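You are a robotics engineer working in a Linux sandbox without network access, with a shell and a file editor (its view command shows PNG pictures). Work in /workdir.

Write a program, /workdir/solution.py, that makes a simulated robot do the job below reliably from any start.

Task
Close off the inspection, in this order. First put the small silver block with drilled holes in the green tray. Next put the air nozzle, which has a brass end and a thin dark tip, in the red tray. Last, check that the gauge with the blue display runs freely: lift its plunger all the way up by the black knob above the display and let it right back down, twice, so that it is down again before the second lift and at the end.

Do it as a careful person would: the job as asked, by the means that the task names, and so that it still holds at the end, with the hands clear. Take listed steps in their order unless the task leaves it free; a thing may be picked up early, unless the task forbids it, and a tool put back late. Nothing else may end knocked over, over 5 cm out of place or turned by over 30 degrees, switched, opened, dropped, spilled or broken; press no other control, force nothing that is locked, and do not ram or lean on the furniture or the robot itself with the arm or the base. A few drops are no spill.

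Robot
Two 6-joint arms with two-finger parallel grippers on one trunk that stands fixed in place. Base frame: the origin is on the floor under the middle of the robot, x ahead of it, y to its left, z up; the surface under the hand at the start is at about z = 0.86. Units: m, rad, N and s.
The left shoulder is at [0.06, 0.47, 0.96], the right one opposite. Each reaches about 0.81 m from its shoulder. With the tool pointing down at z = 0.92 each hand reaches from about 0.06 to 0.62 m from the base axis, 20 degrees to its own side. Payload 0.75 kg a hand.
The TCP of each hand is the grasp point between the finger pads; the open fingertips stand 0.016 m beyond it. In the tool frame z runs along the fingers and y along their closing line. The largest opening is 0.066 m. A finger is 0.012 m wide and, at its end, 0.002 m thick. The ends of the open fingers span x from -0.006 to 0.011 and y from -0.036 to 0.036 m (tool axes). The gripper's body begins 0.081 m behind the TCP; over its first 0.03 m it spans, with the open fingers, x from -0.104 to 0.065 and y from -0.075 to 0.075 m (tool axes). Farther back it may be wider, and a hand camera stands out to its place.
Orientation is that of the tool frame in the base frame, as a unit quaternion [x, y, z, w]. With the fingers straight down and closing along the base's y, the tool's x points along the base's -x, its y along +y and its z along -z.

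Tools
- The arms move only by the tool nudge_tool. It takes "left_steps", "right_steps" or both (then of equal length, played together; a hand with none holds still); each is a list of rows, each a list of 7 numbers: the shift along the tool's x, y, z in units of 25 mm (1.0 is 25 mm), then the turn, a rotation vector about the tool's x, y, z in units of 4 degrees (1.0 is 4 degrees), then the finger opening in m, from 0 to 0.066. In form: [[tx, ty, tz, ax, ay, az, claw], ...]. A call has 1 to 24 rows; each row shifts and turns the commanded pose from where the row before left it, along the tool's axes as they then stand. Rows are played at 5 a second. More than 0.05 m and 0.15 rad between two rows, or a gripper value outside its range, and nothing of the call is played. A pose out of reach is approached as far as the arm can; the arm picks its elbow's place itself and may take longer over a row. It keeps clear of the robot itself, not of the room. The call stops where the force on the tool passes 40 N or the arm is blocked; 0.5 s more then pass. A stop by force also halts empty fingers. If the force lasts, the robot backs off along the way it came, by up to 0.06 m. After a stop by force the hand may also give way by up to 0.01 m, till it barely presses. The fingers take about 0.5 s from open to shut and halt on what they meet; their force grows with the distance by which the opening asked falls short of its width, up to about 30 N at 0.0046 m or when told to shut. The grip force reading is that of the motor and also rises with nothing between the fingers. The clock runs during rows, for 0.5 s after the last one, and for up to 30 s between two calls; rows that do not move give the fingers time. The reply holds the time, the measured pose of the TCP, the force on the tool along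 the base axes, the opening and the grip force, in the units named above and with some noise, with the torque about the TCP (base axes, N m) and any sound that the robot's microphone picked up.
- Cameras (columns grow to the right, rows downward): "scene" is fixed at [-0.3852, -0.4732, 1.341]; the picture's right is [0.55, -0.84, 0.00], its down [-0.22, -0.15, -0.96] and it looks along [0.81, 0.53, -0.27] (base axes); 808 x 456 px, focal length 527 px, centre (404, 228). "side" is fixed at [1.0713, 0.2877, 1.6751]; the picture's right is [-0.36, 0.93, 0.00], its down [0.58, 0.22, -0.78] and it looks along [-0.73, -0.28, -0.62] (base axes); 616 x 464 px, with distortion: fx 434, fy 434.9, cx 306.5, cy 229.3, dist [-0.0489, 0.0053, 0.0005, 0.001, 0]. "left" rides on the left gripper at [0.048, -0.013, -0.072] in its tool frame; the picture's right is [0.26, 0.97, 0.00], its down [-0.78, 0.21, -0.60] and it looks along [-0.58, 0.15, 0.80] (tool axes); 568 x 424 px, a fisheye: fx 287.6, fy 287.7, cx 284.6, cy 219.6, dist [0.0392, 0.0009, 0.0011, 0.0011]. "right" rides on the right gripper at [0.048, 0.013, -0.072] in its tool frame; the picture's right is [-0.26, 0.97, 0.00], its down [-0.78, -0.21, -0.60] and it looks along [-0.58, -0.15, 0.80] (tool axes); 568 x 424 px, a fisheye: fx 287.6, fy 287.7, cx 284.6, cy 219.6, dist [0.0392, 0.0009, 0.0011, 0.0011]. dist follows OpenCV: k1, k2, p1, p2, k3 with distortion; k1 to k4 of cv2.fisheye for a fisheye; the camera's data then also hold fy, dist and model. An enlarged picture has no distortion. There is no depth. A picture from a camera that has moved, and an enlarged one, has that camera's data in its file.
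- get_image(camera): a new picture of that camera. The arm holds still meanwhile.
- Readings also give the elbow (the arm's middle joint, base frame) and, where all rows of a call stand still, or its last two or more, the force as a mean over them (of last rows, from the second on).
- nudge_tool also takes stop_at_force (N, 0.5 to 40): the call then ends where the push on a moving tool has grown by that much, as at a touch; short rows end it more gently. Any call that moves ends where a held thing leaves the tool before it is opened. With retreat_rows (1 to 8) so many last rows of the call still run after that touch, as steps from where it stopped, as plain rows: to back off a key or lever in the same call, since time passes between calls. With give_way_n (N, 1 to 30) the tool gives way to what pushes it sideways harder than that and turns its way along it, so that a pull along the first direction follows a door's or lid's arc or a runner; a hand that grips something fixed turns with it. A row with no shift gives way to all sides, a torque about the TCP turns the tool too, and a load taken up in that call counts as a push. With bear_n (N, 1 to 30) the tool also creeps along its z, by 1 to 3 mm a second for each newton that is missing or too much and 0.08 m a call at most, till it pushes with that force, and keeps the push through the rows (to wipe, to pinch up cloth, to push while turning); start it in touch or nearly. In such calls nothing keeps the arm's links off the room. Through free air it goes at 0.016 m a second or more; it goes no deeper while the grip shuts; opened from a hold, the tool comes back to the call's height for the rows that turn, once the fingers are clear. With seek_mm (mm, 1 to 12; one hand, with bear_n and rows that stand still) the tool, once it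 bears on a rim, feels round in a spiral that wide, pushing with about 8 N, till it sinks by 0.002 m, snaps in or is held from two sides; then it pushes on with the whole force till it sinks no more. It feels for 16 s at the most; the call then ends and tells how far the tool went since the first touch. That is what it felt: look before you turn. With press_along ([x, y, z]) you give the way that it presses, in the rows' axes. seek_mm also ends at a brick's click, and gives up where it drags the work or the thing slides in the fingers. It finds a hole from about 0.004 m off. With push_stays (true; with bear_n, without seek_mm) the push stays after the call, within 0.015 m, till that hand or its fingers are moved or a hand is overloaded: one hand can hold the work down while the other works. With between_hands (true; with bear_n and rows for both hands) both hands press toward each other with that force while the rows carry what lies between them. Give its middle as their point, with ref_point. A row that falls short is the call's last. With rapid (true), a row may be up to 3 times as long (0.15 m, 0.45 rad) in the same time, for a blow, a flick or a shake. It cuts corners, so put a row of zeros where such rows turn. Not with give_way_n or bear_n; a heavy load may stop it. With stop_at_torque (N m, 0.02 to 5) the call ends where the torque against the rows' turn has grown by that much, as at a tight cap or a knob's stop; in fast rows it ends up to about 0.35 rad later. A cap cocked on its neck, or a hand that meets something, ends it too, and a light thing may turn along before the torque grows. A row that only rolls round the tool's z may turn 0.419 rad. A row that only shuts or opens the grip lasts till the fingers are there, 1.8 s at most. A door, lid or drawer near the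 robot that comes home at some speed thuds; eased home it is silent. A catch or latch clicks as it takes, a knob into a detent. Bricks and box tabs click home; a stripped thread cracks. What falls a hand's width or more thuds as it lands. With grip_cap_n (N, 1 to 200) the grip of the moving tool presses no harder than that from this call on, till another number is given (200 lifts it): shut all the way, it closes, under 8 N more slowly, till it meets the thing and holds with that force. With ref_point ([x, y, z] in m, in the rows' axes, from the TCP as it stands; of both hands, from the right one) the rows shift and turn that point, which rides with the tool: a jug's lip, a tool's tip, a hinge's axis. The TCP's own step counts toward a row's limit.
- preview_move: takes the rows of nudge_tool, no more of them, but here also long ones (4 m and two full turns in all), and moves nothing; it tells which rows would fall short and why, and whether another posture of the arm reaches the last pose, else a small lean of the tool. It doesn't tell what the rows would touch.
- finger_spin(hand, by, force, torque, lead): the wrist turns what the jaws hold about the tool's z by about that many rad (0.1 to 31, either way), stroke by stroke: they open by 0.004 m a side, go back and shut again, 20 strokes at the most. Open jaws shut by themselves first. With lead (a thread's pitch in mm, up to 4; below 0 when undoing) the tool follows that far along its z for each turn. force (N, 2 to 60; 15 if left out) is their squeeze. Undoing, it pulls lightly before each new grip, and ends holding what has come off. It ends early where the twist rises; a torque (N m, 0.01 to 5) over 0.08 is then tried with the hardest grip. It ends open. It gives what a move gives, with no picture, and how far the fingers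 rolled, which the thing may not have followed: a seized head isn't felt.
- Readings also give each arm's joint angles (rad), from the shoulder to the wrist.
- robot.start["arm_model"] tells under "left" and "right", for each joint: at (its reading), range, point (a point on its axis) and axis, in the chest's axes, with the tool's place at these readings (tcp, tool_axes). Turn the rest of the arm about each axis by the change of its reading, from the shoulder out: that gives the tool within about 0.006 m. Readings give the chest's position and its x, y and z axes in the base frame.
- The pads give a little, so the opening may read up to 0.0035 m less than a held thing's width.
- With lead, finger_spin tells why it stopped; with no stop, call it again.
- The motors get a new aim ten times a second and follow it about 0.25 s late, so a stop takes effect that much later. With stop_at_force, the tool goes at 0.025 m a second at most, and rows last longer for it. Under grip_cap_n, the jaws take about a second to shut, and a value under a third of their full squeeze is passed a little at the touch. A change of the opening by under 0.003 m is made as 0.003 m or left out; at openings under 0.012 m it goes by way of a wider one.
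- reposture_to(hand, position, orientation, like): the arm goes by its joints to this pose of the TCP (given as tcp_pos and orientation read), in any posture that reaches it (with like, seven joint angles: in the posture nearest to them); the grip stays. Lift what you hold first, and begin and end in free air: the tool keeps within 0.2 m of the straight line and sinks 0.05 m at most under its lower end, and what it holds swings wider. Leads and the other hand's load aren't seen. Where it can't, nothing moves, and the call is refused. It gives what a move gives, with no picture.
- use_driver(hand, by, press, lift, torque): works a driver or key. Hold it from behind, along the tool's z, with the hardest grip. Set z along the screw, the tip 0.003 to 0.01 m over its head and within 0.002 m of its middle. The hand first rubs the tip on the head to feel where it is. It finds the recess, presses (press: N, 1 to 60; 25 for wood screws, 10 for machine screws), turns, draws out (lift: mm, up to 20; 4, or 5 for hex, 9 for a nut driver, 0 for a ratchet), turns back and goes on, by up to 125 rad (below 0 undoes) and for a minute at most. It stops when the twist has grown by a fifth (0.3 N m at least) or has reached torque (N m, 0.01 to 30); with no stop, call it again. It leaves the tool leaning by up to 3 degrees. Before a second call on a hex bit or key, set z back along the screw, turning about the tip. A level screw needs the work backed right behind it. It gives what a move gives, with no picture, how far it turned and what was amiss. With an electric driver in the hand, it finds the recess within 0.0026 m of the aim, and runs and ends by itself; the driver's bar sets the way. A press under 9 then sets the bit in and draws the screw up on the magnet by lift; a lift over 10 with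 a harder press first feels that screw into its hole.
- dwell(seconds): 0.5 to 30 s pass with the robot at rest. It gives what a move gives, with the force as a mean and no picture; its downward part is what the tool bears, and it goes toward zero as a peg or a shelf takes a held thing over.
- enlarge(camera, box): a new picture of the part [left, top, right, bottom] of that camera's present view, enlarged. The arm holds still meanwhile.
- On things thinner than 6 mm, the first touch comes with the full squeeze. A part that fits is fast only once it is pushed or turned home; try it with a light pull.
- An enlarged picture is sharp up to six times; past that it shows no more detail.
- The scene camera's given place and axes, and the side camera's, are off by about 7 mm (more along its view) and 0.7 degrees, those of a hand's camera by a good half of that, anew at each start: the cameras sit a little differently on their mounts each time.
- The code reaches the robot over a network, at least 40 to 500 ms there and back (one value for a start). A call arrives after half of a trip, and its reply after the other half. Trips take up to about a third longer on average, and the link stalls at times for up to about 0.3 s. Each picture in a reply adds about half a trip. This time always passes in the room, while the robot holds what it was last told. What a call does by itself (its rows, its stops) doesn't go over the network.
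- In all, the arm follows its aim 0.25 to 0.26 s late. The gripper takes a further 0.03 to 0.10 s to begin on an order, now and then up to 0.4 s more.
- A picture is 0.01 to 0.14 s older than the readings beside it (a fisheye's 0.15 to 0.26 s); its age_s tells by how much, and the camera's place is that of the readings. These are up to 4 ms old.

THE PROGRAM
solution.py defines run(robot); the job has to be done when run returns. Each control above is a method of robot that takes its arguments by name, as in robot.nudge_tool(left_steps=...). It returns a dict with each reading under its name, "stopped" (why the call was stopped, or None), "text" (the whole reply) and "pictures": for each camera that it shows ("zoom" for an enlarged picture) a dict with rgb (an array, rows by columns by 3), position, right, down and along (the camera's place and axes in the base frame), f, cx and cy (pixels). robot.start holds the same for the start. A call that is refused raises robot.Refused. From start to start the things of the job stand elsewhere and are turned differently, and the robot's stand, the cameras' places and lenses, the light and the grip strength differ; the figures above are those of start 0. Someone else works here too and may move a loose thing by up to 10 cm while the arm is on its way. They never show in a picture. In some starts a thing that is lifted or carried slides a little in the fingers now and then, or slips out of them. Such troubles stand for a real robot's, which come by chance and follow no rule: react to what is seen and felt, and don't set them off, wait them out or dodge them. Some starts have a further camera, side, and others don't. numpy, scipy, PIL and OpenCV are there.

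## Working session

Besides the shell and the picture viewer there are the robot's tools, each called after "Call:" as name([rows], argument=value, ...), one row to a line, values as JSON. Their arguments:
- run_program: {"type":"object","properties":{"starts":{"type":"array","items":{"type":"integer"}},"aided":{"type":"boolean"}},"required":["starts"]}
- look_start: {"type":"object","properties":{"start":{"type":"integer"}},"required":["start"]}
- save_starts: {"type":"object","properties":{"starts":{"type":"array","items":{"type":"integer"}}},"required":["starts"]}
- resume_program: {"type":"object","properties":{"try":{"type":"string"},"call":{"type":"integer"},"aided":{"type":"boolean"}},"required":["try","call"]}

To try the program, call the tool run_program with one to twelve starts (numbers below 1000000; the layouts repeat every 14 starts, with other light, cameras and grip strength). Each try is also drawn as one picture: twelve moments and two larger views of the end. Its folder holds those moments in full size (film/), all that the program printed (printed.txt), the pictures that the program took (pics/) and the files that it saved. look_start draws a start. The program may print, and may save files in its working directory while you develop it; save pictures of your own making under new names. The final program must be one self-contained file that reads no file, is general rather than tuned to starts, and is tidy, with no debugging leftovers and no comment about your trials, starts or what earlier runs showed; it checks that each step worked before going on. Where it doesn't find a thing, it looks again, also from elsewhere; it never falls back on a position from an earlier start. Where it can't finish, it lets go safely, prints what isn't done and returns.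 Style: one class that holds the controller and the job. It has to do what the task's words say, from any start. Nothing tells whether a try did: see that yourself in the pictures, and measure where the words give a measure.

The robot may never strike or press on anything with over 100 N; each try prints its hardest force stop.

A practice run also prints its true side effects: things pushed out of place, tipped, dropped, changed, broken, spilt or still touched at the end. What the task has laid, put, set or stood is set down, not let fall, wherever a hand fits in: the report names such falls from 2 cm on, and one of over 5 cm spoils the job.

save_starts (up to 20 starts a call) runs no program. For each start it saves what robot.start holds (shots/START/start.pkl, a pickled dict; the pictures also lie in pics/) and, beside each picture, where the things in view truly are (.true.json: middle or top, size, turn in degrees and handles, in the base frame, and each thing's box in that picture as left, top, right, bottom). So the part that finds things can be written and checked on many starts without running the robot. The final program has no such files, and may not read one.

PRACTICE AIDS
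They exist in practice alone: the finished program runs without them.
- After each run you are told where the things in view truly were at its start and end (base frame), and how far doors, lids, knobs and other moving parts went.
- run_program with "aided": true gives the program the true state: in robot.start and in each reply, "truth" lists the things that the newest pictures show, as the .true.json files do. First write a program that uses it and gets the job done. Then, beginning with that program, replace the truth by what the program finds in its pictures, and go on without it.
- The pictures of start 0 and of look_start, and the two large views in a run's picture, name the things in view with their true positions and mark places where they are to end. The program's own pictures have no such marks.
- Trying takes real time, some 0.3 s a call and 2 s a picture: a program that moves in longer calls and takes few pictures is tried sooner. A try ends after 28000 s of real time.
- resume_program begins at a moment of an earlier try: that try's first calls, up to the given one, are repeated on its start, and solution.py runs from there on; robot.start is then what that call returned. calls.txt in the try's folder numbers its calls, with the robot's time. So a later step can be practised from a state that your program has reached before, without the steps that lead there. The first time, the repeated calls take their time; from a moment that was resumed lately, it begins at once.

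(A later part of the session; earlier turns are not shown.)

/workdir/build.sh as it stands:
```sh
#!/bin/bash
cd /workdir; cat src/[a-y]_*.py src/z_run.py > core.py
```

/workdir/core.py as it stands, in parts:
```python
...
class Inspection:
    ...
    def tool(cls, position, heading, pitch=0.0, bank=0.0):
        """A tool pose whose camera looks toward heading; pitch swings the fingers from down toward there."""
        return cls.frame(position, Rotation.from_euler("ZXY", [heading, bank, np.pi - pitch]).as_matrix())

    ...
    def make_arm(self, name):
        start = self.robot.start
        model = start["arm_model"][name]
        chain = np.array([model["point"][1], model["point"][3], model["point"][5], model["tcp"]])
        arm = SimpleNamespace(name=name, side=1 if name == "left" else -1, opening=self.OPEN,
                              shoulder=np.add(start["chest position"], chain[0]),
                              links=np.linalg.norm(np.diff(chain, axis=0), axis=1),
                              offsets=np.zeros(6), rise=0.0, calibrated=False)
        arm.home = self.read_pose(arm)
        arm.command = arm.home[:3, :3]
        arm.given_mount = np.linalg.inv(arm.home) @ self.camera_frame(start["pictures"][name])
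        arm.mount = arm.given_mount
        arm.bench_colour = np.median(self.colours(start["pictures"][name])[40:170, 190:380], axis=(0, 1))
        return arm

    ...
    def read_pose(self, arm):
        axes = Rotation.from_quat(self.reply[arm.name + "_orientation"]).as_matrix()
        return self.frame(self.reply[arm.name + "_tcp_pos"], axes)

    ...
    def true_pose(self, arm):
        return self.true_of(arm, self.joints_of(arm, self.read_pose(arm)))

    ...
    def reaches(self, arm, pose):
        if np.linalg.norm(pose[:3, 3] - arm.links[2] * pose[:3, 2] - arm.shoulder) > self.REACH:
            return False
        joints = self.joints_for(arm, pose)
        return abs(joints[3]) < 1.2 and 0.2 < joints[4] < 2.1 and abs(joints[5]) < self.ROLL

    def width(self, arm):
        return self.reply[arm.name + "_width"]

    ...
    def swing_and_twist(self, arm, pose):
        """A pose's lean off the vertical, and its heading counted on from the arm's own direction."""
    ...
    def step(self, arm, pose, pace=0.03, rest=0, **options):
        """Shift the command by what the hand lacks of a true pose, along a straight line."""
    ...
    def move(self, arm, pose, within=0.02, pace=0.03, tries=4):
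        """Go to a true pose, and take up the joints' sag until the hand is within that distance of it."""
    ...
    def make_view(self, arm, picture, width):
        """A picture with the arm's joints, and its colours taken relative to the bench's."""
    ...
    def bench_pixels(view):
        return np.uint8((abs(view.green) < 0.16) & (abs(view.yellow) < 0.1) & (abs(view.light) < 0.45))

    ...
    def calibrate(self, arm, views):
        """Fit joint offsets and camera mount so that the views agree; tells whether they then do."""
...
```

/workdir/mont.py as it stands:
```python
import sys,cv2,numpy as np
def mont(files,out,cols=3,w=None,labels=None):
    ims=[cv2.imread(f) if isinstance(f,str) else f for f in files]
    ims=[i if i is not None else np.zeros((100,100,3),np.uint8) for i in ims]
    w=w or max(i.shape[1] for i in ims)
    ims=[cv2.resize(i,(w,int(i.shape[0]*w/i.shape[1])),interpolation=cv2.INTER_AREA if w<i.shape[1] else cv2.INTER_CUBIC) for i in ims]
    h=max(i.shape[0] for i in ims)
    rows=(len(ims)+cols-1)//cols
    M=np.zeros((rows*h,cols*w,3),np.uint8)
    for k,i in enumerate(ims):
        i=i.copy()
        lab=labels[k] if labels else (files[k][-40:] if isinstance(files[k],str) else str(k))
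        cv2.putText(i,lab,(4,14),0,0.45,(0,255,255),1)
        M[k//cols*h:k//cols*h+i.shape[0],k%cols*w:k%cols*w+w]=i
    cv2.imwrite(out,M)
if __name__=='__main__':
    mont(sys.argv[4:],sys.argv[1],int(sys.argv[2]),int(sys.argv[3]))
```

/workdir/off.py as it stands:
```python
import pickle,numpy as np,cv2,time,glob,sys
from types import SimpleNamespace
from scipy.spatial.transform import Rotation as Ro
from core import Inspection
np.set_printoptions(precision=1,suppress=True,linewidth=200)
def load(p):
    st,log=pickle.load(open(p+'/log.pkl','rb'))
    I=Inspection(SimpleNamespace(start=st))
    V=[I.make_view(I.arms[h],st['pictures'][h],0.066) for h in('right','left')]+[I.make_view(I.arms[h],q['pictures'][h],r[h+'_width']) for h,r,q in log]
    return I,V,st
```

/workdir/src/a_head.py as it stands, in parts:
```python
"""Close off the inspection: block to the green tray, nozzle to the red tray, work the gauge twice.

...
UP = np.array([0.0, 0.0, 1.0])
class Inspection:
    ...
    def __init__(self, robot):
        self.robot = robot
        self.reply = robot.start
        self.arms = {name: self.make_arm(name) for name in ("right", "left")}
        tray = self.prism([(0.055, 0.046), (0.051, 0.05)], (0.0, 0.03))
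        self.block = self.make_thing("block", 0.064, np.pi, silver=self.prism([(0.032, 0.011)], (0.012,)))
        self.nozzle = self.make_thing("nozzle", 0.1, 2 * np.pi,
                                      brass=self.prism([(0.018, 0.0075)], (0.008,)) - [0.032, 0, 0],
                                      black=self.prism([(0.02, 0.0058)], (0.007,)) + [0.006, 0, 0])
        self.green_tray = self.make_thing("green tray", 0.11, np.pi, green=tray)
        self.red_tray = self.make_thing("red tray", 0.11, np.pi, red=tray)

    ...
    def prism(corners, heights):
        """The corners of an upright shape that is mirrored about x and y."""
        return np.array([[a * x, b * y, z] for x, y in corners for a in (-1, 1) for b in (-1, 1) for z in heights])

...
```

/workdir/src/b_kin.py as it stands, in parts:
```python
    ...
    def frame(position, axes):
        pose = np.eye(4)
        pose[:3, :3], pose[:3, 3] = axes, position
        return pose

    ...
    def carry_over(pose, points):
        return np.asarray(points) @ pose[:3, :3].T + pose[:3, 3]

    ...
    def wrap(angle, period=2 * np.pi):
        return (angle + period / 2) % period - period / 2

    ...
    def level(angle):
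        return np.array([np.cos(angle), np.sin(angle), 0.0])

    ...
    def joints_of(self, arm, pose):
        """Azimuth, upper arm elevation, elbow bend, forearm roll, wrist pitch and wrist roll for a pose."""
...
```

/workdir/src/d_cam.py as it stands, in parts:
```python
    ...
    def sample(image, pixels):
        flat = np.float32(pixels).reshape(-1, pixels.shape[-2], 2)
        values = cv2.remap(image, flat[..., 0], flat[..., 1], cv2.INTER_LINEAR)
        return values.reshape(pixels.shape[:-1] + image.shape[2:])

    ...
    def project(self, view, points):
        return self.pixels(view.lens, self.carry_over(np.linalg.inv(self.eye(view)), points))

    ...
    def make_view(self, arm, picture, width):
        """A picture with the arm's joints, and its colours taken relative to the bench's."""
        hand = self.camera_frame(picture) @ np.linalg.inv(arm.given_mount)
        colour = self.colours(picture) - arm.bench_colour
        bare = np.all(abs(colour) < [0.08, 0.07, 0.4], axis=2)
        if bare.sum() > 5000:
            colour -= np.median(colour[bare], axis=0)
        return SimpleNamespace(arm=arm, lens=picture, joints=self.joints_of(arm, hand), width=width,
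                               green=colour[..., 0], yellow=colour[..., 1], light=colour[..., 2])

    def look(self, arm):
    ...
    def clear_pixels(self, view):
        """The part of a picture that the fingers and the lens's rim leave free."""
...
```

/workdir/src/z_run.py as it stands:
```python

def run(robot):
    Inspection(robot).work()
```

```bash
cd /workdir && cat > src/f_find.py <<'E'
    # ------------------------------------------------------------------ finding things on the bench

    @staticmethod
    def shade(view, name):
        """How surely each pixel has the colour of that name, from 0 to 1."""
        green, yellow, light = view.green, view.yellow, view.light
        ramps = {"silver": [(green, -0.07, -0.15), (green, -0.55, -0.4), (yellow, 0.12, 0.04), (light, -0.15, 0.1)],
                 "brass": [(yellow, 0.12, 0.3), (green, -0.1, -0.25), (green, -0.95, -0.75)],
                 "black": [(green + yellow + 0.1 * np.minimum(light, 0), -0.12, -0.28), (green, -0.7, -0.5)],
                 "green": [(yellow, 0.07, 0.15), (green, -0.12, 0.0)],
                 "red": [(green, -0.4, -0.65), (yellow, 0.3, 0.2)],
                 "blue": [(yellow, -0.14, -0.24), (green, -0.1, 0.0)]}[name]
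        return np.prod([np.clip((values - none) / (full - none), 0, 1) for values, none, full in ramps], axis=0)

    def top_view(self, view, images, middle, size, cell):
        """Images of a view laid out on the bench; rows run along y and columns along x."""
        xs, ys = (middle[axis] + np.arange(-size[axis] / 2, size[axis] / 2, cell) for axis in (0, 1))
        pixels = self.project(view, np.stack(np.broadcast_arrays(xs, ys[:, None], self.BENCH), axis=-1))
        return np.array([xs[0], ys[0]]), [self.sample(np.float32(image), pixels) for image in images]

    def standing_at(self, place):
        return self.frame([place[0], place[1], self.BENCH], Rotation.from_euler("Z", place[2]).as_matrix())

    @staticmethod
    def climb(score, place, stride):
        """Pattern search over x, y and turn."""
        ways = [np.array(way) - 1 for way in np.ndindex(3, 3, 3) if 0 < sum(abs(np.array(way) - 1)) < 3]
        best = score(place)
        for _ in range(5):
            while True:
                scores = [score(place + way * stride) for way in ways]
                if max(scores) < best + 0.5:
                    break
                best, place = max(scores), place + ways[np.argmax(scores)] * stride
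            stride = stride / 2
        return place

    def fit_outline(self, view, thing, shades, middle):
        """Places (x, y, turn) about there at which the thing's outline covers its colours, and how well."""
        cell, eye, parts = thing.length / 100, self.eye(view)[:3, 3], list(thing.parts.values())
        origin, (visible, *shades) = self.top_view(view, [view.clear, *shades], middle, [2.4 * thing.length] * 2, cell)
        evidence = [(2 * shade - 1) * visible for shade in shades]

        def covered(place, corners):
            cos, sin = np.cos(place[2]), np.sin(place[2])
            flat = corners[:, :2] @ [[cos, sin], [-sin, cos]] + place[:2]
            flat = eye[:2] + (flat - eye[:2]) / (1 - corners[:, 2:] / (eye[2] - self.BENCH))
            hull = cv2.convexHull(np.int32((flat - origin) / cell * 16))
            return cv2.fillConvexPoly(np.zeros(visible.shape, np.uint8), hull, 1, shift=4)

        def score(place):
            return sum(cv2.sumElems(cv2.copyTo(votes, covered(place, corners)))[0]
                       for votes, corners in zip(evidence, parts))

        along, _, height = parts[0].mean(axis=0)
        middle = eye[:2] + (middle - eye[:2]) * (1 - height / (eye[2] - self.BENCH))
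        guess = max((np.r_[middle - along * self.level(turn)[:2], turn] for turn in np.arange(0, thing.period, 0.15)),
                    key=score)
        guesses = [guess, guess + [0, 0, np.pi / 2]]
        if thing.place is not None and np.linalg.norm(thing.place[:2] - middle) < thing.length / 2:
            guesses.append(thing.place)
        for guess in guesses:
            place, fits, shown = self.climb(score, guess, 8 * np.array([cell, cell, 0.016])), [], []
            for shade, corners in zip(shades, parts):
                inside = covered(place, corners)
                around = cv2.dilate(inside, np.ones((13, 13))) - inside
                shown.append((inside * visible).sum() / max(1, inside.sum()))
                fits.append((inside * shade * visible).sum() / (1 + ((inside + around * shade) * visible).sum()))
            yield SimpleNamespace(place=place, fit=min(fits), shown=min(shown))

    def holes_seen(self, view, place):
        """How many of the block's four holes show as dark spots on its top."""
        spots = [[[[along + gap + dx, side + dy, 0.012] for dx in (-0.0012, 0, 0.0012) for dy in (-0.0012, 0, 0.0012)]
                  for gap in (-0.0065, 0, 0.0065)] for side in (-0.004, 0.004) for along in 0.015 * np.arange(-1.5, 2)]
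        pixels = self.project(view, self.carry_over(self.standing_at(place), spots))
        light = self.sample(view.light, pixels).min(axis=2)
        dark = (np.minimum(light[:, 0], light[:, 2]) - light[:, 1] > 0.12) & self.sample(view.clear, pixels).all(axis=(1, 2))
        return dark.reshape(2, 4).sum(axis=1).max()

    def candidates(self, view, thing):
        """Fits of the thing to each patch of its main colour on the near part of the bench."""
        cell, eye = 0.002, self.eye(view)[:3, 3]
        shades = [self.shade(view, name) for name in thing.parts]
        area = cv2.contourArea(cv2.convexHull(np.float32(next(iter(thing.parts.values()))[:, :2]))) / cell ** 2
        origin, (patches,) = self.top_view(view, [shades[0] * view.clear], (0.37, eye[1]), (0.44, 0.8), cell)
        _, _, stats, middles = cv2.connectedComponentsWithStats(np.uint8(patches > 0.5))
        return [found for size, middle in zip(stats[1:, cv2.CC_STAT_AREA], origin + cell * middles[1:])
                if 0.12 * area < size < 3 * area and np.linalg.norm(middle - eye[:2]) < 0.1 + eye[2] - self.BENCH
                for found in self.fit_outline(view, thing, shades, middle)]

E
python3 - <<'E'
s=open('/workdir/src/d_cam.py').read()
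s=s.replace('''        return SimpleNamespace(arm=arm, lens=picture, joints=self.joints_of(arm, hand), width=width,
                               green=colour[..., 0], yellow=colour[..., 1], light=colour[..., 2])
''','''        view = SimpleNamespace(arm=arm, lens=picture, joints=self.joints_of(arm, hand), width=width,
                               green=colour[..., 0], yellow=colour[..., 1], light=colour[..., 2])
        view.clear = self.clear_pixels(view)
        return view
''')
open('/workdir/src/d_cam.py','w').write(s)
E
./build.sh; cat > t6.py <<'E'
from off import *
NAMES=dict(block='drilled aluminium block',nozzle='brass air nozzle',green_tray='green pass tray',red_tray='red reject tray')
for p in sorted(glob.glob('runs/004_*')):
    I,V,st=load(p)
    I.calibrate(I.arms['right'],[V[k] for k in(0,3,4,6,8,9)])
    I.calibrate(I.arms['left'],[V[k] for k in(1,14,15,17)])
    for v in V:v.clear=I.clear_pixels(v)
    T={t['name']:t for t in st['truth']}
    for a in sys.argv[1:]:
        n=NAMES[a]
        th=getattr(I,a);t=T[n];o=[];bad=[];t0=time.time()
        for k,v in enumerate(V):
            if k in(11,12):continue
            C=sorted(I.candidates(v,th),key=lambda f:-f.fit);got=False
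            for f in C:
                d=(f.place[:2]-t['centre'][:2])*1000;e=np.degrees(I.wrap(f.place[2]-np.radians(t['yaw']),th.period))
                h=I.holes_seen(v,f.place) if a=='block' else 4
                if np.linalg.norm(d)<40:
                    if not got:o.append('%d:(%.0f|%d,%d,%d)'%(k,e,f.fit*100,f.shown*100,h))
                    got=True
                elif f.fit>.4 and f.shown>.3 and h>1:bad.append('%d:(%.2f,%.2f|%d,%d,%d)'%(k,*f.place[:2],f.fit*100,f.shown*100,h))
        print(p[-7:],a,*o,'BAD',*bad,'%.1fs'%((time.time()-t0)/16))
E
python3 t6.py block nozzle
```

```text
_start1 block 2:(-1|91,100,4) 3:(-1|92,100,4) 4:(-0|93,100,4) 8:(0|95,98,4) 9:(-0|93,100,4) 14:(1|91,100,4) 15:(1|90,40,1) BAD 0.1s
_start1 nozzle 0:(2|70,40,4) 2:(1|67,100,4) 3:(-0|68,100,4) 4:(1|68,100,4) 5:(6|0,0,4) 8:(1|65,15,4) 9:(1|78,79,4) 10:(-1|74,100,4) 13:(-2|68,100,4) 14:(-0|71,100,4) 15:(-1|78,97,4) 17:(-0|0,0,4) BAD 0.0s
start12 block 0:(1|65,85,3) 2:(2|85,39,1) 3:(1|92,100,4) 4:(2|93,87,4) 5:(1|92,100,4) 6:(1|80,100,4) 7:(1|94,98,4) 8:(1|92,100,4) 9:(1|93,100,4) 10:(1|93,100,4) 15:(2|87,100,4) BAD 0.1s
start12 nozzle 0:(-3|73,100,4) 3:(-2|73,100,4) 4:(1|72,100,4) 5:(-0|75,100,4) 6:(0|78,100,4) 7:(-0|82,77,4) 8:(-2|83,74,4) 9:(1|82,52,4) 10:(1|77,100,4) 13:(3|67,31,4) 14:(-3|61,11,4) 15:(1|74,100,4) 17:(-1|70,100,4) BAD 0.0s
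start21 block 2:(-0|90,100,4) 3:(-0|92,100,4) 4:(-0|94,100,4) 6:(-1|92,38,1) 8:(-1|92,68,2) 10:(-0|94,100,4) 13:(-1|91,100,4) 14:(-1|93,100,4) 17:(-2|94,100,4) BAD 0.1s
start21 nozzle 0:(-0|65,100,4) 3:(1|74,100,4) 4:(1|72,100,4) 5:(0|73,100,4) 6:(-0|75,49,4) 7:(4|0,0,4) 8:(3|63,17,4) 9:(0|79,36,4) 10:(-1|77,87,4) 15:(-1|74,36,4) BAD 0.0s
_start3 block 2:(-1|90,99,4) 3:(-0|92,100,4) 4:(-0|93,100,4) 5:(-1|72,61,2) 6:(-1|93,73,3) 7:(-1|90,70,3) 8:(-0|91,100,4) 9:(-0|73,29,0) 10:(-1|92,100,4) 13:(-2|89,100,4) 14:(-1|92,100,4) 15:(-1|93,99,4) 16:(-1|92,84,3) 17:(-1|92,61,2) BAD 0.1s
_start3 nozzle 0:(0|70,100,4) 3:(-1|73,100,4) 4:(0|75,100,4) 5:(0|77,100,4) 8:(1|76,27,4) 15:(-1|73,100,4) 17:(-2|67,100,4) BAD 0.0s
_start5 block 0:(-1|93,58,2) 2:(-1|93,100,4) 3:(-1|93,100,4) 4:(-0|94,100,4) 8:(-0|94,100,4) 9:(-0|94,100,4) 14:(-1|90,100,4) 15:(-1|89,68,2) BAD 0.1s
_start5 nozzle 0:(-1|71,100,4) 3:(-1|70,100,4) 4:(1|71,100,4) 5:(1|75,100,4) 6:(-1|74,100,4) 7:(-0|83,95,4) 8:(-0|84,85,4) 9:(1|78,99,4) 10:(0|77,100,4) 14:(51|0,0,4) 15:(1|74,100,4) 17:(0|69,100,4) BAD 1:(0.55,0.65|44,50,4) 1:(0.55,0.64|42,78,4) 0.0s
_start8 block 0:(1|84,100,4) 2:(3|88,52,1) 3:(3|91,39,0) 4:(0|92,100,4) 5:(1|93,100,4) 6:(0|91,100,4) 7:(1|91,100,4) 8:(1|91,100,4) 9:(0|94,100,4) 10:(0|93,100,4) 13:(1|89,58,2) 14:(1|90,49,1) 15:(1|91,100,4) 16:(-0|90,91,4) 17:(0|91,100,4) BAD 0.1s
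_start8 nozzle 2:(-0|70,100,4) 3:(0|70,100,4) 4:(1|71,100,4) 5:(2|77,85,4) 6:(1|69,99,4) 7:(-23|0,0,4) 8:(-0|74,98,4) 10:(-0|76,100,4) 13:(1|71,100,4) 14:(1|73,100,4) 15:(-0|83,44,4) 16:(1|84,38,4) 17:(1|77,100,4) BAD 0.0s
```

```bash
cd /workdir && cat > src/g_see_gauge.py <<'E'
    # ------------------------------------------------------------------ finding the gauge

    def front_view(self, view, image, x, ys, zs):
        """An image of a view laid on an upright plane across the bench; rows run along z and columns along y."""
        return self.sample(np.float32(image), self.project(view, np.stack(np.broadcast_arrays(x, ys, zs[:, None]), -1)))

    def displays(self, view):
        """Middles of the oblong windows in blue bodies; how large a window looks tells how far off it is."""
        cell, ahead, eye = 0.0005, 0.2, self.eye(view)[:3, 3]
        ys, zs = np.arange(-0.2, 0.2, cell), np.arange(-0.22, 0.08, cell)
        blue = self.front_view(view, self.shade(view, "blue") * view.clear, eye[0] + ahead, eye[1] + ys, eye[2] + zs)
        blue = np.uint8(blue > 0.5)
        for outline in cv2.findContours(blue, cv2.RETR_EXTERNAL, cv2.CHAIN_APPROX_SIMPLE)[0]:
            if cv2.contourArea(outline) < 500:
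                continue
            body = cv2.fillConvexPoly(np.zeros_like(blue), cv2.convexHull(outline), 1)
            windows = cv2.morphologyEx(body & (1 - blue), cv2.MORPH_OPEN, np.ones((5, 5)))
            for window in cv2.findContours(windows, cv2.RETR_EXTERNAL, cv2.CHAIN_APPROX_NONE)[0]:
                window = cv2.convexHull(window)
                (column, row), sides, _ = cv2.minAreaRect(window)
                area = cv2.contourArea(window) + cv2.arcLength(window, True) / 2
                if 1.7 < max(sides) / min(sides) < 2.9 and area > 0.88 * np.prod(sides) and 0.18 < area / body.sum() < 0.5:
                    scale = np.sqrt(self.DISPLAY_AREA / area) / cell
                    yield eye + scale * np.array([ahead, ys[0] + cell * column, zs[0] + cell * row])

    def knob_above(self, view, display):
        """The middle of the black knob over a display, or None."""
        cell, x = 0.0005, display[0] + self.KNOB_BEHIND
        ys, zs = display[1] + np.arange(-0.018, 0.018, cell), display[2] + np.arange(0.028, 0.11, cell)
        dark = np.clip((-0.85 - view.light) / 0.4, 0, 1) * (1 - self.shade(view, "blue"))
        votes = self.front_view(view, (2 * dark - 1) * view.clear, x, ys, zs)
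        cover = cv2.blur(votes, (37, 37), borderType=cv2.BORDER_CONSTANT)
        rows, columns = np.nonzero(cover > cover.max() - 0.03)
        return np.array([x, ys[columns].mean(), zs[rows].mean()]) if cover.max() > 0.5 else None

E
sed -i 's|^    ROLL = 2.85 .*|&\n    DISPLAY_AREA = 0.047 * 0.021  # of the gauge'"'"'s window\n    KNOB_BEHIND = 0.013           # from that window back to the plunger'"'"'s axis|' src/a_head.py
./build.sh; cat > t7.py <<'E'
from off import *
for p in sorted(glob.glob('runs/004_*')):
    I,V,st=load(p)
    I.calibrate(I.arms['right'],[V[k] for k in(0,3,4,6,8,9)])
    I.calibrate(I.arms['left'],[V[k] for k in(1,14,15,17)])
    for v in V:v.clear=I.clear_pixels(v)
    g=[t for t in st['truth'] if 'gauge' in t['name']][0];c=np.array(g['handles'][0]);o=[]
    for k,v in enumerate(V):
        for d in I.displays(v):
            kn=I.knob_above(v,d)
            o.append('%d:%s %s'%(k,np.int32((d-c)*1000),None if kn is None else np.int32((kn-c)*1000)))
    print(p[-7:],*o)
E
python3 t7.py
```

```text
_start1 2:[-48  -7 -27] None 3:[-54   1 -24] None 4:[-44  10 -29] None 5:[-39   8 -30] None 6:[-34   2 -34] [-21   0   4] 11:[-32  -4 -33] None 12:[-22   0 -39] [-9  0  1] 14:[-39  30 -31] None
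start12 2:[-50  -1 -29] None 3:[-51   5 -29] None 4:[-46  14 -32] None 5:[-34  11 -37] None 6:[-25   5 -42] [-12   6  -2] 11:[-39   0 -34] None 12:[-25   4 -42] [-12   4  -1]
start21 2:[-44 -10 -32] None 3:[-42  -2 -33] None 4:[-48   4 -30] None 5:[-40   3 -33] [-27   5   5] 6:[-38  -3 -33] [-25  -5   4] 11:[-36  -9 -35] [-23  -9   4] 12:[-25  -3 -42] [-12  -3  -1]
_start3 2:[-51  -9 -31] None 3:[-48  -1 -31] None 4:[-47   9 -33] None 5:[-36   6 -37] None 6:[-33   0 -38] None 11:[-39  -5 -35] None 12:[-25   0 -44] [-12   0  -3]
_start5 2:[-50  -2 -28] None 3:[-49   4 -31] None 6:[-30   2 -39] [-17   3   0] 11:[-35   0 -36] None 12:[-21   2 -45] [-8  3 -3]
_start8 2:[-41 -14 -27] None 3:[-46  -5 -25] None 4:[-36   3 -30] None 5:[-28   0 -33] None 6:[-29  -4 -32] None 7:[ 19   3 -52] None 11:[-28 -11 -32] None 12:[-15  -5 -41] [-2 -4  0]
```

```bash
cd /workdir && cat > src/h_search.py <<'E'
    # ------------------------------------------------------------------ keeping track of things

    def spot(self, view, thing, least_shown):
        """Note where the view shows the thing; tells whether it does."""
        def merit(found):
            return found.fit + 0.02 * (thing.place is not None and
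                                       abs(self.wrap(found.place[2] - thing.place[2], thing.period)) < 0.3)

        finds = [found for found in self.candidates(view, thing)
                 if found.fit > thing.least_fit and found.shown > least_shown
                 and (thing is not self.block or self.holes_seen(view, found.place) >= 2)]
        if finds:
            thing.place = max(finds, key=merit).place
        return bool(finds)

    def take_over(self, arm):
        """Clear the bench of the other arm; on first use, survey the bench and calibrate."""
        for other in self.arms.values():
            if other is not arm:
                self.withdraw(other)
        views = [self.make_view(arm, self.robot.start["pictures"][arm.name], self.OPEN)]
        for shift in (0.0, 0.04):
            if arm.calibrated:
                return
            for x, y, z, heading in self.SURVEY:
                self.move(arm, self.tool([x + shift, arm.side * (y + shift), z], -arm.side * heading), tries=1)
                views.append(self.look(arm))
            if self.calibrate(arm, views):
                for view in views:
                    view.clear = self.clear_pixels(view)
                    for thing in self.things:
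                        self.spot(view, thing, 0.9)
        if not arm.calibrated:
            raise RuntimeError(f"the {arm.name} hand's views of the bench do not agree")

    def azimuth(self, arm, point):
        return np.arctan2(point[1] - arm.shoulder[1], point[0] - arm.shoulder[0])

    def view_of(self, arm, point, turn=0.0):
        """Take a picture of the bench round a point from well above."""
        for pitch in np.arange(0, 0.9, 0.1):
            pose = self.tool([point[0], point[1], self.BENCH], self.azimuth(arm, point) + turn, pitch)
            pose[:3, 3] -= 0.21 * pose[:3, 2]
            if self.reaches(arm, pose):
                self.move(arm, pose, within=0.04)
                break
        return self.look(arm)

    def search(self, arm, thing):
        """Look for a thing where it was last seen, then along the arm's side of the bench."""
        points = [(x, arm.side * y) for x in (0.3, 0.42) for y in (0.0, 0.2, 0.42)]
        if thing.place is not None:
            points = [thing.place[:2]] + sorted(points, key=lambda point: np.linalg.norm(point - thing.place[:2]))
        for turn in (0.0, -0.5 * arm.side):
            for point in points:
                view = self.view_of(arm, point, turn)
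                if self.spot(view, thing, 0.8):
                    return view
        raise RuntimeError(f"the {thing.name} is nowhere to be seen")

    def lies_in(self, thing, tray):
        corners = self.carry_over(self.standing_at(thing.place), np.concatenate(list(thing.parts.values())))
        inside = self.carry_over(np.linalg.inv(self.standing_at(tray.place)), corners)
        return bool(np.all(abs(inside[:, :2]) < [0.054, 0.049]))

E
cat > src/i_pick.py <<'E'
    # ------------------------------------------------------------------ picking and placing

    def raised(self, pose, by):
        return self.frame(pose[:3, 3] + by * UP, pose[:3, :3])

    def hold_pose(self, arm, thing, places, most_lean):
        """The most upright tool pose in reach that holds the thing at one of these places, or None."""
        for lean in np.arange(0, most_lean, 0.035):
            poses = []
            for place, heading in places:
                point = self.carry_over(self.standing_at(place), [thing.grip_at, 0, 0])
                axes = (Rotation.from_rotvec(lean * np.cross(self.level(self.azimuth(arm, point)), UP)).as_matrix()
                        @ self.tool(point, heading)[:3, :3])
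                pose = self.frame(point - axes @ [self.PAD, 0, self.TIP], axes)
                if self.reaches(arm, self.raised(pose, self.HOVER)):
                    turn = self.swing_and_twist(arm, pose) - self.swing_and_twist(arm, self.true_pose(arm))
                    poses.append((abs(turn[3]) + 0.6 * abs(self.joints_of(arm, pose)[5]), pose))
            if poses:
                return min(poses, key=lambda pair: pair[0])[1]
        return None

    def pick_pose(self, arm, thing, place):
        return self.hold_pose(arm, thing, [(place, place[2] + flip) for flip in (0, np.pi)], 0.3)

    def tray_pose(self, arm, thing, tray, flip, most_lean):
        """The pose that lays the thing along a diagonal of the tray."""
        turns = tray.place[2] + np.array([0.74, -0.74, np.pi + 0.74, np.pi - 0.74])
        places = [(np.r_[tray.place[:2] + thing.bias * self.level(turn)[:2], turn], turn + flip) for turn in turns]
        return self.hold_pose(arm, thing, places, most_lean)

    def home_in(self, arm, thing, aim, least_shown):
        """Hover over the pose that aim gives, till a close look at the thing leaves that pose as it is."""
        pose = aim()
        for _ in range(5):
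            if pose is None:
                break
            self.move(arm, self.raised(pose, self.HOVER), within=0.008)
            if not self.spot(self.look(arm), thing, least_shown):
                break
            before, pose = pose, aim()
            if pose is not None and np.linalg.norm(pose[:3, 3] - before[:3, 3]) < 0.012 and \
                    pose[:3, 0] @ before[:3, 0] > 0.98:
                return pose
        return None

    def touch_down(self, arm, pose):
        """Lower the hand till it rests lightly at that pose; tells how much higher it came to rest."""
        self.move(arm, self.raised(pose, 0.034), within=0.003, pace=0.012, tries=2)
        self.step(arm, self.raised(pose, 0.017), pace=0.008)
        self.step(arm, self.raised(pose, -0.004), pace=0.006)
        return self.true_pose(arm)[2, 3] - pose[2, 3]

    def lift_off(self, arm):
        self.move(arm, self.raised(self.true_pose(arm), self.HOVER), within=0.008, pace=0.012, tries=2)

    def holds(self, arm, thing):
        return arm.opening == 0 and thing.width - 0.006 < self.width(arm) < thing.width + 0.006

    def pick(self, arm, thing):
        """Take the thing off the bench; gives its turn against the tool's heading, or None if it is not held."""
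        pose = self.home_in(arm, thing, lambda: self.pick_pose(arm, thing, thing.place), 0.6)
        if pose is None:
            return None
        arm.opening = thing.width + 0.02
        if self.touch_down(arm, pose) < 0.008:
            self.grip(arm, 0.0)
        if not self.holds(arm, thing):
            self.grip(arm, thing.width + 0.02)
        self.lift_off(arm)
        if self.holds(arm, thing):
            return 0.0 if pose[:3, 0] @ self.level(thing.place[2]) < 0 else np.pi
        self.grip(arm, self.OPEN)
        return None

    def set_down(self, arm, thing, pose):
        self.touch_down(arm, pose)
        self.grip(arm, thing.width + 0.01)
        self.lift_off(arm)
        self.grip(arm, self.OPEN)

    def free_place(self, arm, thing):
        """A place for the thing on bare bench that both arms reach."""
        cell, view = 0.002, self.view_of(arm, (0.3, 0.0))
        origin, (bare,) = self.top_view(view, [self.bench_pixels(view) & view.clear], (0.3, 0.0), (0.36, 0.4), cell)
        bare = cv2.morphologyEx(np.uint8(bare > 0.5), cv2.MORPH_CLOSE, np.ones((3, 3)))
        spine = np.linspace(-0.5, 0.5, 7)[:, None] * thing.length
        self.spot(view, thing, 0.8)
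        ends = (thing.place[:2] + spine[[0, -1]] * self.level(thing.place[2])[:2] - origin) / cell
        room = cell * cv2.distanceTransform(cv2.line(bare, *map(tuple, np.int32(ends)), 1, 16), cv2.DIST_L2, 5)

        def merit(place):
            along = self.level(place[2])[:2]
            grip = place[:2] + thing.grip_at * along
            reach = max(np.linalg.norm(grip - each.shoulder[:2]) for each in self.arms.values())
            return min(self.sample(room, (place[:2] + spine * along - origin) / cell).min(), 0.62 - reach, 0.07)

        return max((np.array([x, y, turn]) for x in np.arange(0.22, 0.4, 0.01) for y in np.arange(-0.09, 0.1, 0.01)
                    for turn in np.arange(0, 2 * np.pi, np.pi / 4)), key=merit)

    def deliver(self, thing, tray):
        """Bring the thing into the tray; where no arm reaches both, by way of a place that both arms reach."""
        arm = self.arms["right"]
        self.take_over(arm)
        for each in (thing, tray):
            if each.place is None:
                self.search(arm, each)
        for _ in range(8):
            takers = [each for each in self.arms.values() if self.pick_pose(each, thing, thing.place) is not None]
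            givers = [each for each in takers if self.tray_pose(each, thing, tray, 0.0, 0.11) is not None]
            if not takers:
                raise RuntimeError(f"the {thing.name} is out of reach")
            if arm not in (givers or takers):
                arm = (givers or takers)[0]
                self.take_over(arm)
                self.search(arm, tray)
                self.search(arm, thing)
            between = None if givers else self.free_place(arm, thing)
            flip = self.pick(arm, thing)
            if flip is not None:
                if givers:
                    pose = self.home_in(arm, tray, lambda: self.tray_pose(arm, thing, tray, flip, 0.2), 0.15)
                else:
                    pose = self.hold_pose(arm, thing, [(between, between[2] + flip)], 0.3)
                    self.move(arm, self.raised(pose, self.HOVER), within=0.008)
                if self.holds(arm, thing):
                    self.set_down(arm, thing, pose)
                self.grip(arm, self.OPEN)
                thing.place = np.r_[self.true_pose(arm)[:2, 3], 0]
            view = self.search(arm, thing)
            self.spot(view, tray, 0.5)
            if self.lies_in(thing, tray):
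                return
        raise RuntimeError(f"the {thing.name} could not be brought there")

E
cat > src/j_gauge.py <<'E'
    # ------------------------------------------------------------------ the gauge

    def knob_pose(self, arm, knob):
        """The steepest tool pose that holds the knob by its sides and has room to lift it."""
        for pitch in np.radians([50, 55, 60, 65]):
            pose = self.tool(knob, self.azimuth(arm, knob), pitch)
            pose[:3, 3] += 0.002 * UP - pose[:3, :3] @ [self.PAD, 0, 0.005]
            if self.reaches(arm, self.raised(pose, 0.05)):
                return pose
        raise RuntimeError("the gauge is out of reach")

    def find_gauge(self, arm):
        """The middle of the gauge's display, roughly."""
        for x, pitch in ((0.42, 0.8), (0.34, 0.6)):
            for y in (-0.3, -0.2, -0.42, -0.1):
                self.move(arm, self.tool([x, y, 1.12], self.azimuth(arm, (x, y)) / 2, pitch), within=0.04)
                for display in self.displays(self.look(arm)):
                    if self.BENCH + 0.05 < display[2] < self.BENCH + 0.3 and display[0] < 0.85:
                        return display
        raise RuntimeError("the gauge is nowhere to be seen")

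    def face_gauge(self, arm, display):
        """Stand close before the gauge and see where its display and its knob are."""
        for distance in (0.075, 0.06, 0.09, 0.11, 0.075):
            pose = self.knob_pose(arm, display + [self.KNOB_BEHIND, 0, 0.045])
            pose[:3, 3] += 0.012 * UP - distance * self.level(self.azimuth(arm, display))
            self.move(arm, pose, within=0.012, pace=0.02)
            view = self.look(arm)
            for seen in self.displays(view):
                if np.linalg.norm(seen - display) < 0.08:
                    knob, moved, display = self.knob_above(view, seen), np.linalg.norm(seen - display), seen
                    if knob is not None and moved < 0.015:
                        return display, knob
        raise RuntimeError("the gauge's knob is not to be seen")

    def run_to_stop(self, arm, way):
        """Move the hand straight up (1) or down (-1) till it is held back; tells how far it went."""
        begin = height = self.read_pose(arm)[2, 3]
        for count in range(14):
            self.send(arm, [np.r_[arm.command.T @ UP * way * 0.004 / 0.025, 0, 0, 0, arm.opening]] * 2)
            before, height = height, self.read_pose(arm)[2, 3]
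            went = way * (height - begin)
            if self.width(arm) < 0.01 or way * (height - before) < 0.002 and (went > 0.015 or count > 5):
                break
        return went

    def stroke(self, arm, knob):
        """Take the knob, run it up and down and let it go; tells how far it rose."""
        pose = self.knob_pose(arm, knob)
        arm.opening = 0.05
        for back in (0.06, 0.03, 0.012, 0.0):
            self.step(arm, self.frame(pose[:3, 3] - back * pose[:3, 2], pose[:3, :3]), pace=0.01)
        self.grip(arm, 0.0)
        rise = 0.0
        if 0.012 < self.width(arm) < 0.024:
            rise = self.run_to_stop(arm, 1)
            if self.width(arm) > 0.012:
                self.run_to_stop(arm, -1)
        self.grip(arm, self.OPEN)
        self.step(arm, self.frame(self.true_pose(arm)[:3, 3] - 0.05 * pose[:3, 2], pose[:3, :3]), pace=0.015)
        return rise

    def check_gauge(self):
        arm = self.arms["right"]
        self.take_over(arm)
        display, knob = self.face_gauge(arm, self.find_gauge(arm))
        rest, lifts = knob[2] - display[2], 0
        for _ in range(5):
            lifts += self.stroke(arm, knob) > 0.034
            display, knob = self.face_gauge(arm, display)
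            if lifts == 2:
                return
        raise RuntimeError("the plunger did not run all the way")

    # ------------------------------------------------------------------ the job

    def withdraw(self, arm):
        """Bring the empty hand up and back to where it started."""
        now = self.true_pose(arm)
        if np.linalg.norm(now[:3, 3] - arm.home[:3, 3]) > 0.06:
            if now[2, 3] < self.BENCH + 0.1:
                self.step(arm, self.raised(now, 0.05))
            self.move(arm, arm.home, tries=1)

    def work(self):
        steps = {"block into the green tray": lambda: self.deliver(self.block, self.green_tray),
                 "nozzle into the red tray": lambda: self.deliver(self.nozzle, self.red_tray),
                 "gauge's plunger up and down twice": self.check_gauge}
        try:
            for name in list(steps):
                steps[name]()
                del steps[name]
            print("The inspection is closed off.")
        except (RuntimeError, self.robot.Refused) as trouble:
            print(f"Stopped: {trouble}. Not done: {', '.join(steps)}.")
        for arm in self.arms.values():
            self.withdraw(arm)

E
python3 - <<'E'
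s=open('/workdir/src/a_head.py').read()
a=s.index('        tray = self.prism');b=s.index('    @staticmethod\n    def prism')
s=s[:a]+'''        self.block = SimpleNamespace(
            name="block", length=0.064, width=0.022, period=np.pi, grip_at=0.0, bias=0.0, least_fit=0.55,
            parts={"silver": self.prism([(0.032, 0.011)], [0.012])}, place=None)
        self.nozzle = SimpleNamespace(
            name="nozzle", length=0.1, width=0.0135, period=2 * np.pi, grip_at=-0.021, bias=0.003, least_fit=0.5,
            parts={"brass": self.prism([(0.018, 0.0075)], [0.008]) - [0.032, 0, 0],
                   "black": self.prism([(0.02, 0.0058)], [0.007]) + [0.006, 0, 0]}, place=None)
        self.green_tray, self.red_tray = (SimpleNamespace(
            name=colour + " tray", length=0.11, period=np.pi, least_fit=0.7,
            parts={colour: self.prism([(0.055, 0.046), (0.051, 0.05)], [0.0, 0.03])}, place=None)
            for colour in ("green", "red"))
        self.things = (self.block, self.nozzle, self.green_tray, self.red_tray)

'''+s[b:s.index('    @staticmethod\n    def make_thing')]
s=s.replace('''    DISPLAY_AREA = 0.047 * 0.021 ''','''    HOVER = 0.046                 # height of the fingertips on their way over the bench and the trays
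    SURVEY = ((0.27, 0.24, 1.16, 0.26), (0.27, 0.1, 1.16, 0.26), (0.38, 0.26, 1.14, 0.26),
              (0.32, 0.2, 1.0, 1.57), (0.3, 0.15, 1.0, -0.52))    # x, outward y, z, inward heading
    DISPLAY_AREA = 0.048 * 0.022 ''')
open('/workdir/src/a_head.py','w').write(s)
E
cat > dev_tail.py <<'E'

import pickle, json


class Dev(Inspection):
    """development wrapper: logs"""
    def __init__(self, robot):
        super().__init__(robot)
        self.views = []; self.f = open('dev.txt', 'w'); self.truth = robot.start.get('truth'); self.notes = []

    def say(self, *a):
        t = self.reply.get('time', self.reply.get('time_s', 0))
        print('%6.1f' % t, *[np.round(x, 4).tolist() if isinstance(x, (np.ndarray, float, np.floating)) else x for x in a], file=self.f, flush=True)

    def tr(self, key):
        for t in self.truth or []:
            if key in t['name']: return t

    def send(self, arm, rows, **o):
        ok = super().send(arm, rows, **o)
        r = self.reply
        self.say('   send', arm.name[0], len(rows), 'op %.3f' % arm.opening, 'p', self.true_pose(arm)[:3, 3], 'w %.4f' % self.width(arm), 'F', r[arm.name + '_force'], r['stopped'] or '', r.get('sound', '') or '')
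        if 'sound' in r['text'] or 'hear' in r['text'] or 'left the' in r['text']: self.say('   TEXT', r['text'][-300:].replace('\n', ' | '))
        return ok

    def look(self, arm):
        self.send(arm, [[0] * 6 + [arm.opening]])
        q = self.robot.get_image(camera=arm.name)
        self.truth = q.get('truth')
        v = self.make_view(arm, q["pictures"][arm.name], self.width(arm))
        self.views.append((arm.name, q["pictures"][arm.name], self.width(arm), arm.offsets, arm.rise, arm.mount, self.truth))
        v.k = len(self.views) - 1
        self.say('look', v.k)
        return v

    def calibrate(self, arm, views):
        ok = super().calibrate(arm, views)
        self.say('calib', arm.name, ok, np.degrees(arm.offsets).round(1), 'rise', arm.rise, 'mount', (arm.mount - arm.given_mount)[:3, 3])
        return ok

    def spot(self, view, thing, least):
        ok = super().spot(view, thing, least)
        t = self.tr({'block': 'drilled', 'nozzle': 'air nozzle', 'green tray': 'green pass', 'red tray': 'red reject'}[thing.name])
        if least < .9 or ok:
            self.say(' spot', getattr(view, 'k', -1), thing.name, ok, thing.place, *(('truth', t['centre'], round(np.radians(t['yaw']), 2), t.get('tilt')) if t and least < .9 else ()))
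        return ok

    def knob_above(self, view, d):
        k = super().knob_above(view, d); t = self.tr('gauge')
        self.say(' gauge', d, k, *(('truth', t['handles'], t['now']) if t else ()))
        return k


def _wrap(name):
    def f(self, *a, **k):
        self.say('>' + name, *[getattr(x, 'name', '') for x in a])
        r = getattr(Inspection, name)(self, *a, **k)
        if isinstance(r, np.ndarray) and r.shape == (4, 4): s = r[:3, 3]
        elif isinstance(r, SimpleNamespace): s = ''
        else: s = r
        self.say('<' + name, s)
        return r
    setattr(Dev, name, f)


for _n in 'pick set_down touch_down home_in search free_place deliver stroke run_to_stop find_gauge lies_in'.split():
    if hasattr(Inspection, _n): _wrap(_n)


def run(robot):
    d = Dev(robot)
    try:
        d.work()
    finally:
        pickle.dump((robot.start, d.views), open('views.pkl', 'wb'))
E
cat > build.sh <<'E'
#!/bin/bash
# ./build.sh -> core.py ; ./build.sh dev -> solution.py with logging ; ./build.sh final -> clean solution.py
cd /workdir; cat src/[a-y]_*.py src/z_run.py > core.py
[ "$1" = dev ] && cat core.py dev_tail.py > solution.py
[ "$1" = final ] && cp core.py solution.py
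python3 -m py_compile core.py
E
./build.sh dev
```

```text
(no output)
```

Call:
run_program(starts=[0], aided=true)

```text
start 0: the program crashed; ended at 37 s after 28 calls; force stops 0; side effects: spare manifold is still touched; picture: runs/005_start0/film.png
truly, at the start (base frame, m): drilled aluminium block middle [0.297, -0.226, 0.866], turned 103.0 degrees; green pass tray middle [0.419, -0.267, 0.875], turned 178.0 degrees; brass air nozzle middle [0.337, -0.122, 0.867], turned 92.0 degrees; red reject tray middle [0.34, 0.121, 0.875], turned 24.0 degrees; gauge plunger middle [0.7, -0.19, 0.985], slid to -0.0 (shut 0.0, open 0.04); parts scale tare button middle [0.514, -0.415, 0.879], slid to -0.0 (shut 0.0, open 0.002); scorched ring middle [0.51, 0.36, 0.863], turned -90.0 degrees; blue rag middle [0.549, -0.544, 0.863], its own corners [[0.49, -0.495, 0.861], [0.489, -0.5, 0.863], [0.491, -0.501, 0.865], [0.494, -0.496, 0.866]], 27% lying open; socket screw middle [0.485, 0.279, 0.865], turned -102.0 degrees; scorched ring middle [0.56, 0.348, 0.863], turned -90.0 degrees; spring clip middle [0.515, 0.696, 0.866], turned -85.0 degrees; parts scale middle [0.6, -0.36, 0.869], turned -90.0 degrees; socket screw middle [0.572, 0.298, 0.865], turned -21.0 degrees; socket screw middle [0.537, 0.254, 0.865], turned -66.0 degrees; spring clip middle [0.532, 0.698, 0.866], turned 88.0 degrees; push-in fitting middle [0.67, 0.49, 0.91], turned -90.0 degrees
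truly, at the end (base frame, m): drilled aluminium block middle [0.417, -0.27, 0.914], turned 135.0 degrees; green pass tray middle [0.419, -0.267, 0.875], turned 178.0 degrees; brass air nozzle middle [0.337, -0.122, 0.867], turned 92.0 degrees; red reject tray middle [0.34, 0.121, 0.875], turned 24.0 degrees; gauge plunger middle [0.7, -0.19, 0.985], slid to -0.0 (shut 0.0, open 0.04); insulating tape middle [0.52, -0.21, 0.869], turned -90.0 degrees; parts scale tare button middle [0.514, -0.415, 0.879], slid to -0.0 (shut 0.0, open 0.002); parts scale middle [0.6, -0.36, 0.869], turned -90.0 degrees; pliers middle [0.503, -0.082, 0.868], turned -80.0 degrees; steel setting disc middle [0.6, -0.1, 0.865], turned -90.0 degrees; blue rag middle [0.549, -0.544, 0.863], its own corners [[0.49, -0.495, 0.861], [0.489, -0.5, 0.863], [0.491, -0.501, 0.865], [0.494, -0.496, 0.866]], 27% lying open; scorched ring middle [0.51, 0.36, 0.863], turned -90.0 degrees; socket screw middle [0.485, 0.279, 0.865], turned -102.0 degrees; spanner middle [0.57, 0.11, 0.864], turned -94.0 degrees; scorched ring middle [0.56, 0.348, 0.863], turned -90.0 degrees; hex key middle [0.51, 0.15, 0.862], turned -82.0 degrees
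truly, parts that move: gauge plunger slides from 0 (shut) to 40 (open) mm: -0 at the start, -0 to -0 on the way, -0 at the end; parts scale tare button slides from 0 (shut) to 2 (open) mm: -0 at the start, -0 to -0 on the way, -0 at the end
Traceback (most recent call last):
  File "solution.py", line 854, in run
    d.work()
    ~~~~~~^^
  File "solution.py", line 771, in work
    steps[name]()
    ~~~~~~~~~~~^^
  File "solution.py", line 766, in <lambda>
    steps = {"block into the green tray": lambda: self.deliver(self.block, self.green_tray),
                                                  ~~~~~~~~~~~~^^^^^^^^^^^^^^^^^^^^^^^^^^^^^
  File "solution.py", line 838, in f
    r = getattr(Inspection, name)(self, *a, **k)
  File "solution.py", line 672, in deliver
    self.set_down(arm, thing, pose)
    ~~~~~~~~~~~~~^^^^^^^^^^^^^^^^^^
  File "solution.py", line 838, in f
    r = getattr(Inspection, name)(self, *a, **k)
  File "solution.py", line 622, in set_down
    self.touch_down(arm, pose)
    ~~~~~~~~~~~~~~~^^^^^^^^^^^
  File "solution.py", line 838, in f
    r = getattr(Inspection, name)(self, *a, **k)
  File "solution.py", line 594, in touch_down
    self.move(arm, self.raised(pose, 0.034), within=0.003, pace=0.012, tries=2)
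                   ~~~~~~~~~~~^^^^^^^^^^^^^
  File "solution.py", line 550, in raised
    return self.frame(pose[:3, 3] + by * UP, pose[:3, :3])
                      ~~~~^^^^^^^
TypeError: 'NoneType' object is not subscriptable
```

```bash
cd /workdir && cat runs/005_start0/dev.txt; ls runs/005_start0/pics
```

```text
   0.0 >deliver block green tray
   2.2    send r 8 op 0.066 p [0.2669, -0.2433, 1.1587] w 0.0659 F [-6.6, -8.7, -9.2]  
   3.1    send r 1 op 0.066 p [0.2668, -0.2424, 1.1589] w 0.0659 F [-6.9, -8.9, -9.6]  
   3.1 look 0
   5.2    send r 5 op 0.066 p [0.2726, -0.0964, 1.1573] w 0.0659 F [-10.0, -19.0, -15.6]  
   6.0    send r 1 op 0.066 p [0.2726, -0.0959, 1.1575] w 0.0659 F [-8.7, -18.8, -15.9]  
   6.0 look 1
   8.3    send r 7 op 0.066 p [0.3851, -0.2596, 1.1335] w 0.0659 F [15.3, 10.8, 10.5]  
   9.1    send r 1 op 0.066 p [0.3855, -0.2604, 1.1338] w 0.0659 F [14.5, 10.5, 8.4]  
   9.1 look 2
  12.3    send r 11 op 0.066 p [0.3159, -0.2022, 1.0009] w 0.0659 F [9.0, 10.4, 3.3]  
  13.1    send r 1 op 0.066 p [0.3157, -0.2021, 1.0009] w 0.0659 F [8.2, 10.4, 3.3]  
  13.1 look 3
  17.2    send r 16 op 0.066 p [0.2988, -0.1504, 1.0071] w 0.0659 F [-7.8, -11.5, -5.4]  
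  18.0    send r 1 op 0.066 p [0.2989, -0.1502, 1.0076] w 0.0659 F [-7.5, -11.6, -5.0]  
  18.0 look 4
  18.0 calib right True [-0.0, -0.3, -0.5, -3.1, -1.6, -4.7] rise 0.0021 mount [0.0046, 0.0011, -0.0047]
  18.0  spot -1 block True [0.3024, -0.2342, 1.768]
  18.0  spot -1 nozzle True [0.3447, -0.1264, 1.586]
  18.0  spot 0 block True [0.3027, -0.2343, 4.9148]
  18.0  spot 0 nozzle True [0.3453, -0.1302, 1.586]
  18.0  spot 0 green tray True [0.4243, -0.2781, 3.08]
  18.0  spot 1 block True [0.303, -0.2334, 4.9148]
  18.0  spot 1 nozzle True [0.3448, -0.1307, 1.594]
  18.0  spot 1 green tray True [0.4256, -0.2772, 3.08]
  18.0  spot 2 nozzle True [0.345, -0.1296, 1.57]
  18.0  spot 2 green tray True [0.4241, -0.2772, 3.072]
  18.0  spot 3 block True [0.3034, -0.2328, 1.768]
  18.0  spot 3 nozzle True [0.3464, -0.1282, 1.57]
  18.0  spot 4 block True [0.3031, -0.2331, 1.776]
  18.0  spot 4 nozzle True [0.3451, -0.1315, 1.578]
  18.0  spot 4 green tray True [0.421, -0.2769, -0.056]
  18.0 >pick right block
  18.0 >home_in right block  
  23.6    send r 8 op 0.066 p [0.3042, -0.2359, 0.9144] w 0.0659 F [10.5, 10.7, -1.3]  
  24.5    send r 1 op 0.066 p [0.304, -0.2362, 0.9142] w 0.0659 F [10.4, 10.3, -2.6]  
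  24.5 look 5
  24.5  spot 5 block True [0.3027, -0.2322, 1.776] truth [0.297, -0.226, 0.866] 1.8 0
  24.5 <home_in [0.3033, -0.2351, 0.876]
  24.5 >touch_down right 
  26.1    send r 1 op 0.042 p [0.3032, -0.236, 0.9101] w 0.0420 F [11.0, 10.0, -2.2]  
  27.3    send r 3 op 0.042 p [0.3049, -0.2333, 0.9032] w 0.0420 F [2.5, 1.4, 5.2]  
  29.2    send r 6 op 0.042 p [0.3044, -0.2341, 0.8766] w 0.0422 F [1.4, 1.9, 16.4]  
  29.2 <touch_down 0.0006
  30.7    send r 3 op 0.000 p [0.2993, -0.2345, 0.8761] w 0.0210 F [-12.8, -8.8, 15.5]  
  32.1    send r 4 op 0.000 p [0.3005, -0.237, 0.904] w 0.0210 F [1.3, 0.6, -9.8]  
  33.1    send r 2 op 0.000 p [0.2989, -0.2359, 0.9224] w 0.0210 F [1.3, 1.0, -10.0]  
  33.1 <pick 3.1416
  33.1 >home_in right green tray  
  34.8    send r 5 op 0.000 p [0.4222, -0.2781, 0.934] w 0.0210 F [-12.7, -6.6, -3.0]  
  35.6    send r 1 op 0.000 p [0.4237, -0.2791, 0.9227] w 0.0210 F [-12.1, -6.6, -2.8]  
  36.5    send r 1 op 0.000 p [0.4239, -0.2791, 0.9225] w 0.0210 F [-11.9, -7.0, -1.6]  
  36.5 look 6
  36.5  spot 6 green tray False [0.421, -0.2769, -0.056] truth [0.419, -0.267, 0.875] 3.11 0
  36.5 <home_in None
  36.5 >set_down right block 
  36.5 >touch_down right 
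000_left.json
000_left.png
000_right.json
000_right.png
000_scene.json
000_scene.png
000_side.json
000_side.png
003_right.json
003_right.png
007_right.json
007_right.png
010_right.json
010_right.png
014_right.json
014_right.png
018_right.json
018_right.png
022_right.json
022_right.png
034_right.json
034_right.png
```

```bash
cd /workdir && python3 mont.py v/a.png 2 700 runs/005_start0/pics/022_right.png runs/005_start0/pics/034_right.png
cat >> off.py <<'E'
def loadv(p):
    st,L=pickle.load(open(p+'/views.pkl','rb'))
    I=Inspection(SimpleNamespace(start=st))
    def view(k):
        h,pic,w,off,rise,mount,truth=L[k];a=I.arms[h];a.offsets,a.rise,a.mount=off,rise,mount
        v=I.make_view(a,pic,w);v.truth=truth;return v
    view.n=len(L)
    return I,view,st
E
python3 - <<'E'
import sys;sys.path.insert(0,'/workdir')
from off import *
I,view,st=loadv('/workdir/runs/005_start0')
v=view(6)
for f in I.candidates(v,I.green_tray):print(f)
m=np.dstack([I.shade(v,'green'),I.shade(v,'silver'),1-v.clear])
a=cv2.imread('/workdir/v/a.png');b=cv2.resize(np.uint8(m*255),(700,a.shape[0]))
cv2.imwrite('/workdir/v/a.png',np.hstack([a,b]))
E
```

```text
namespace(place=array([ 0.4, -0.3,  1.5]), fit=np.float32(0.6517353), shown=np.float64(0.7083372811437996))
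namespace(place=array([ 0.4, -0.3,  3.1]), fit=np.float32(0.6969546), shown=np.float64(0.6879340494531562))
```

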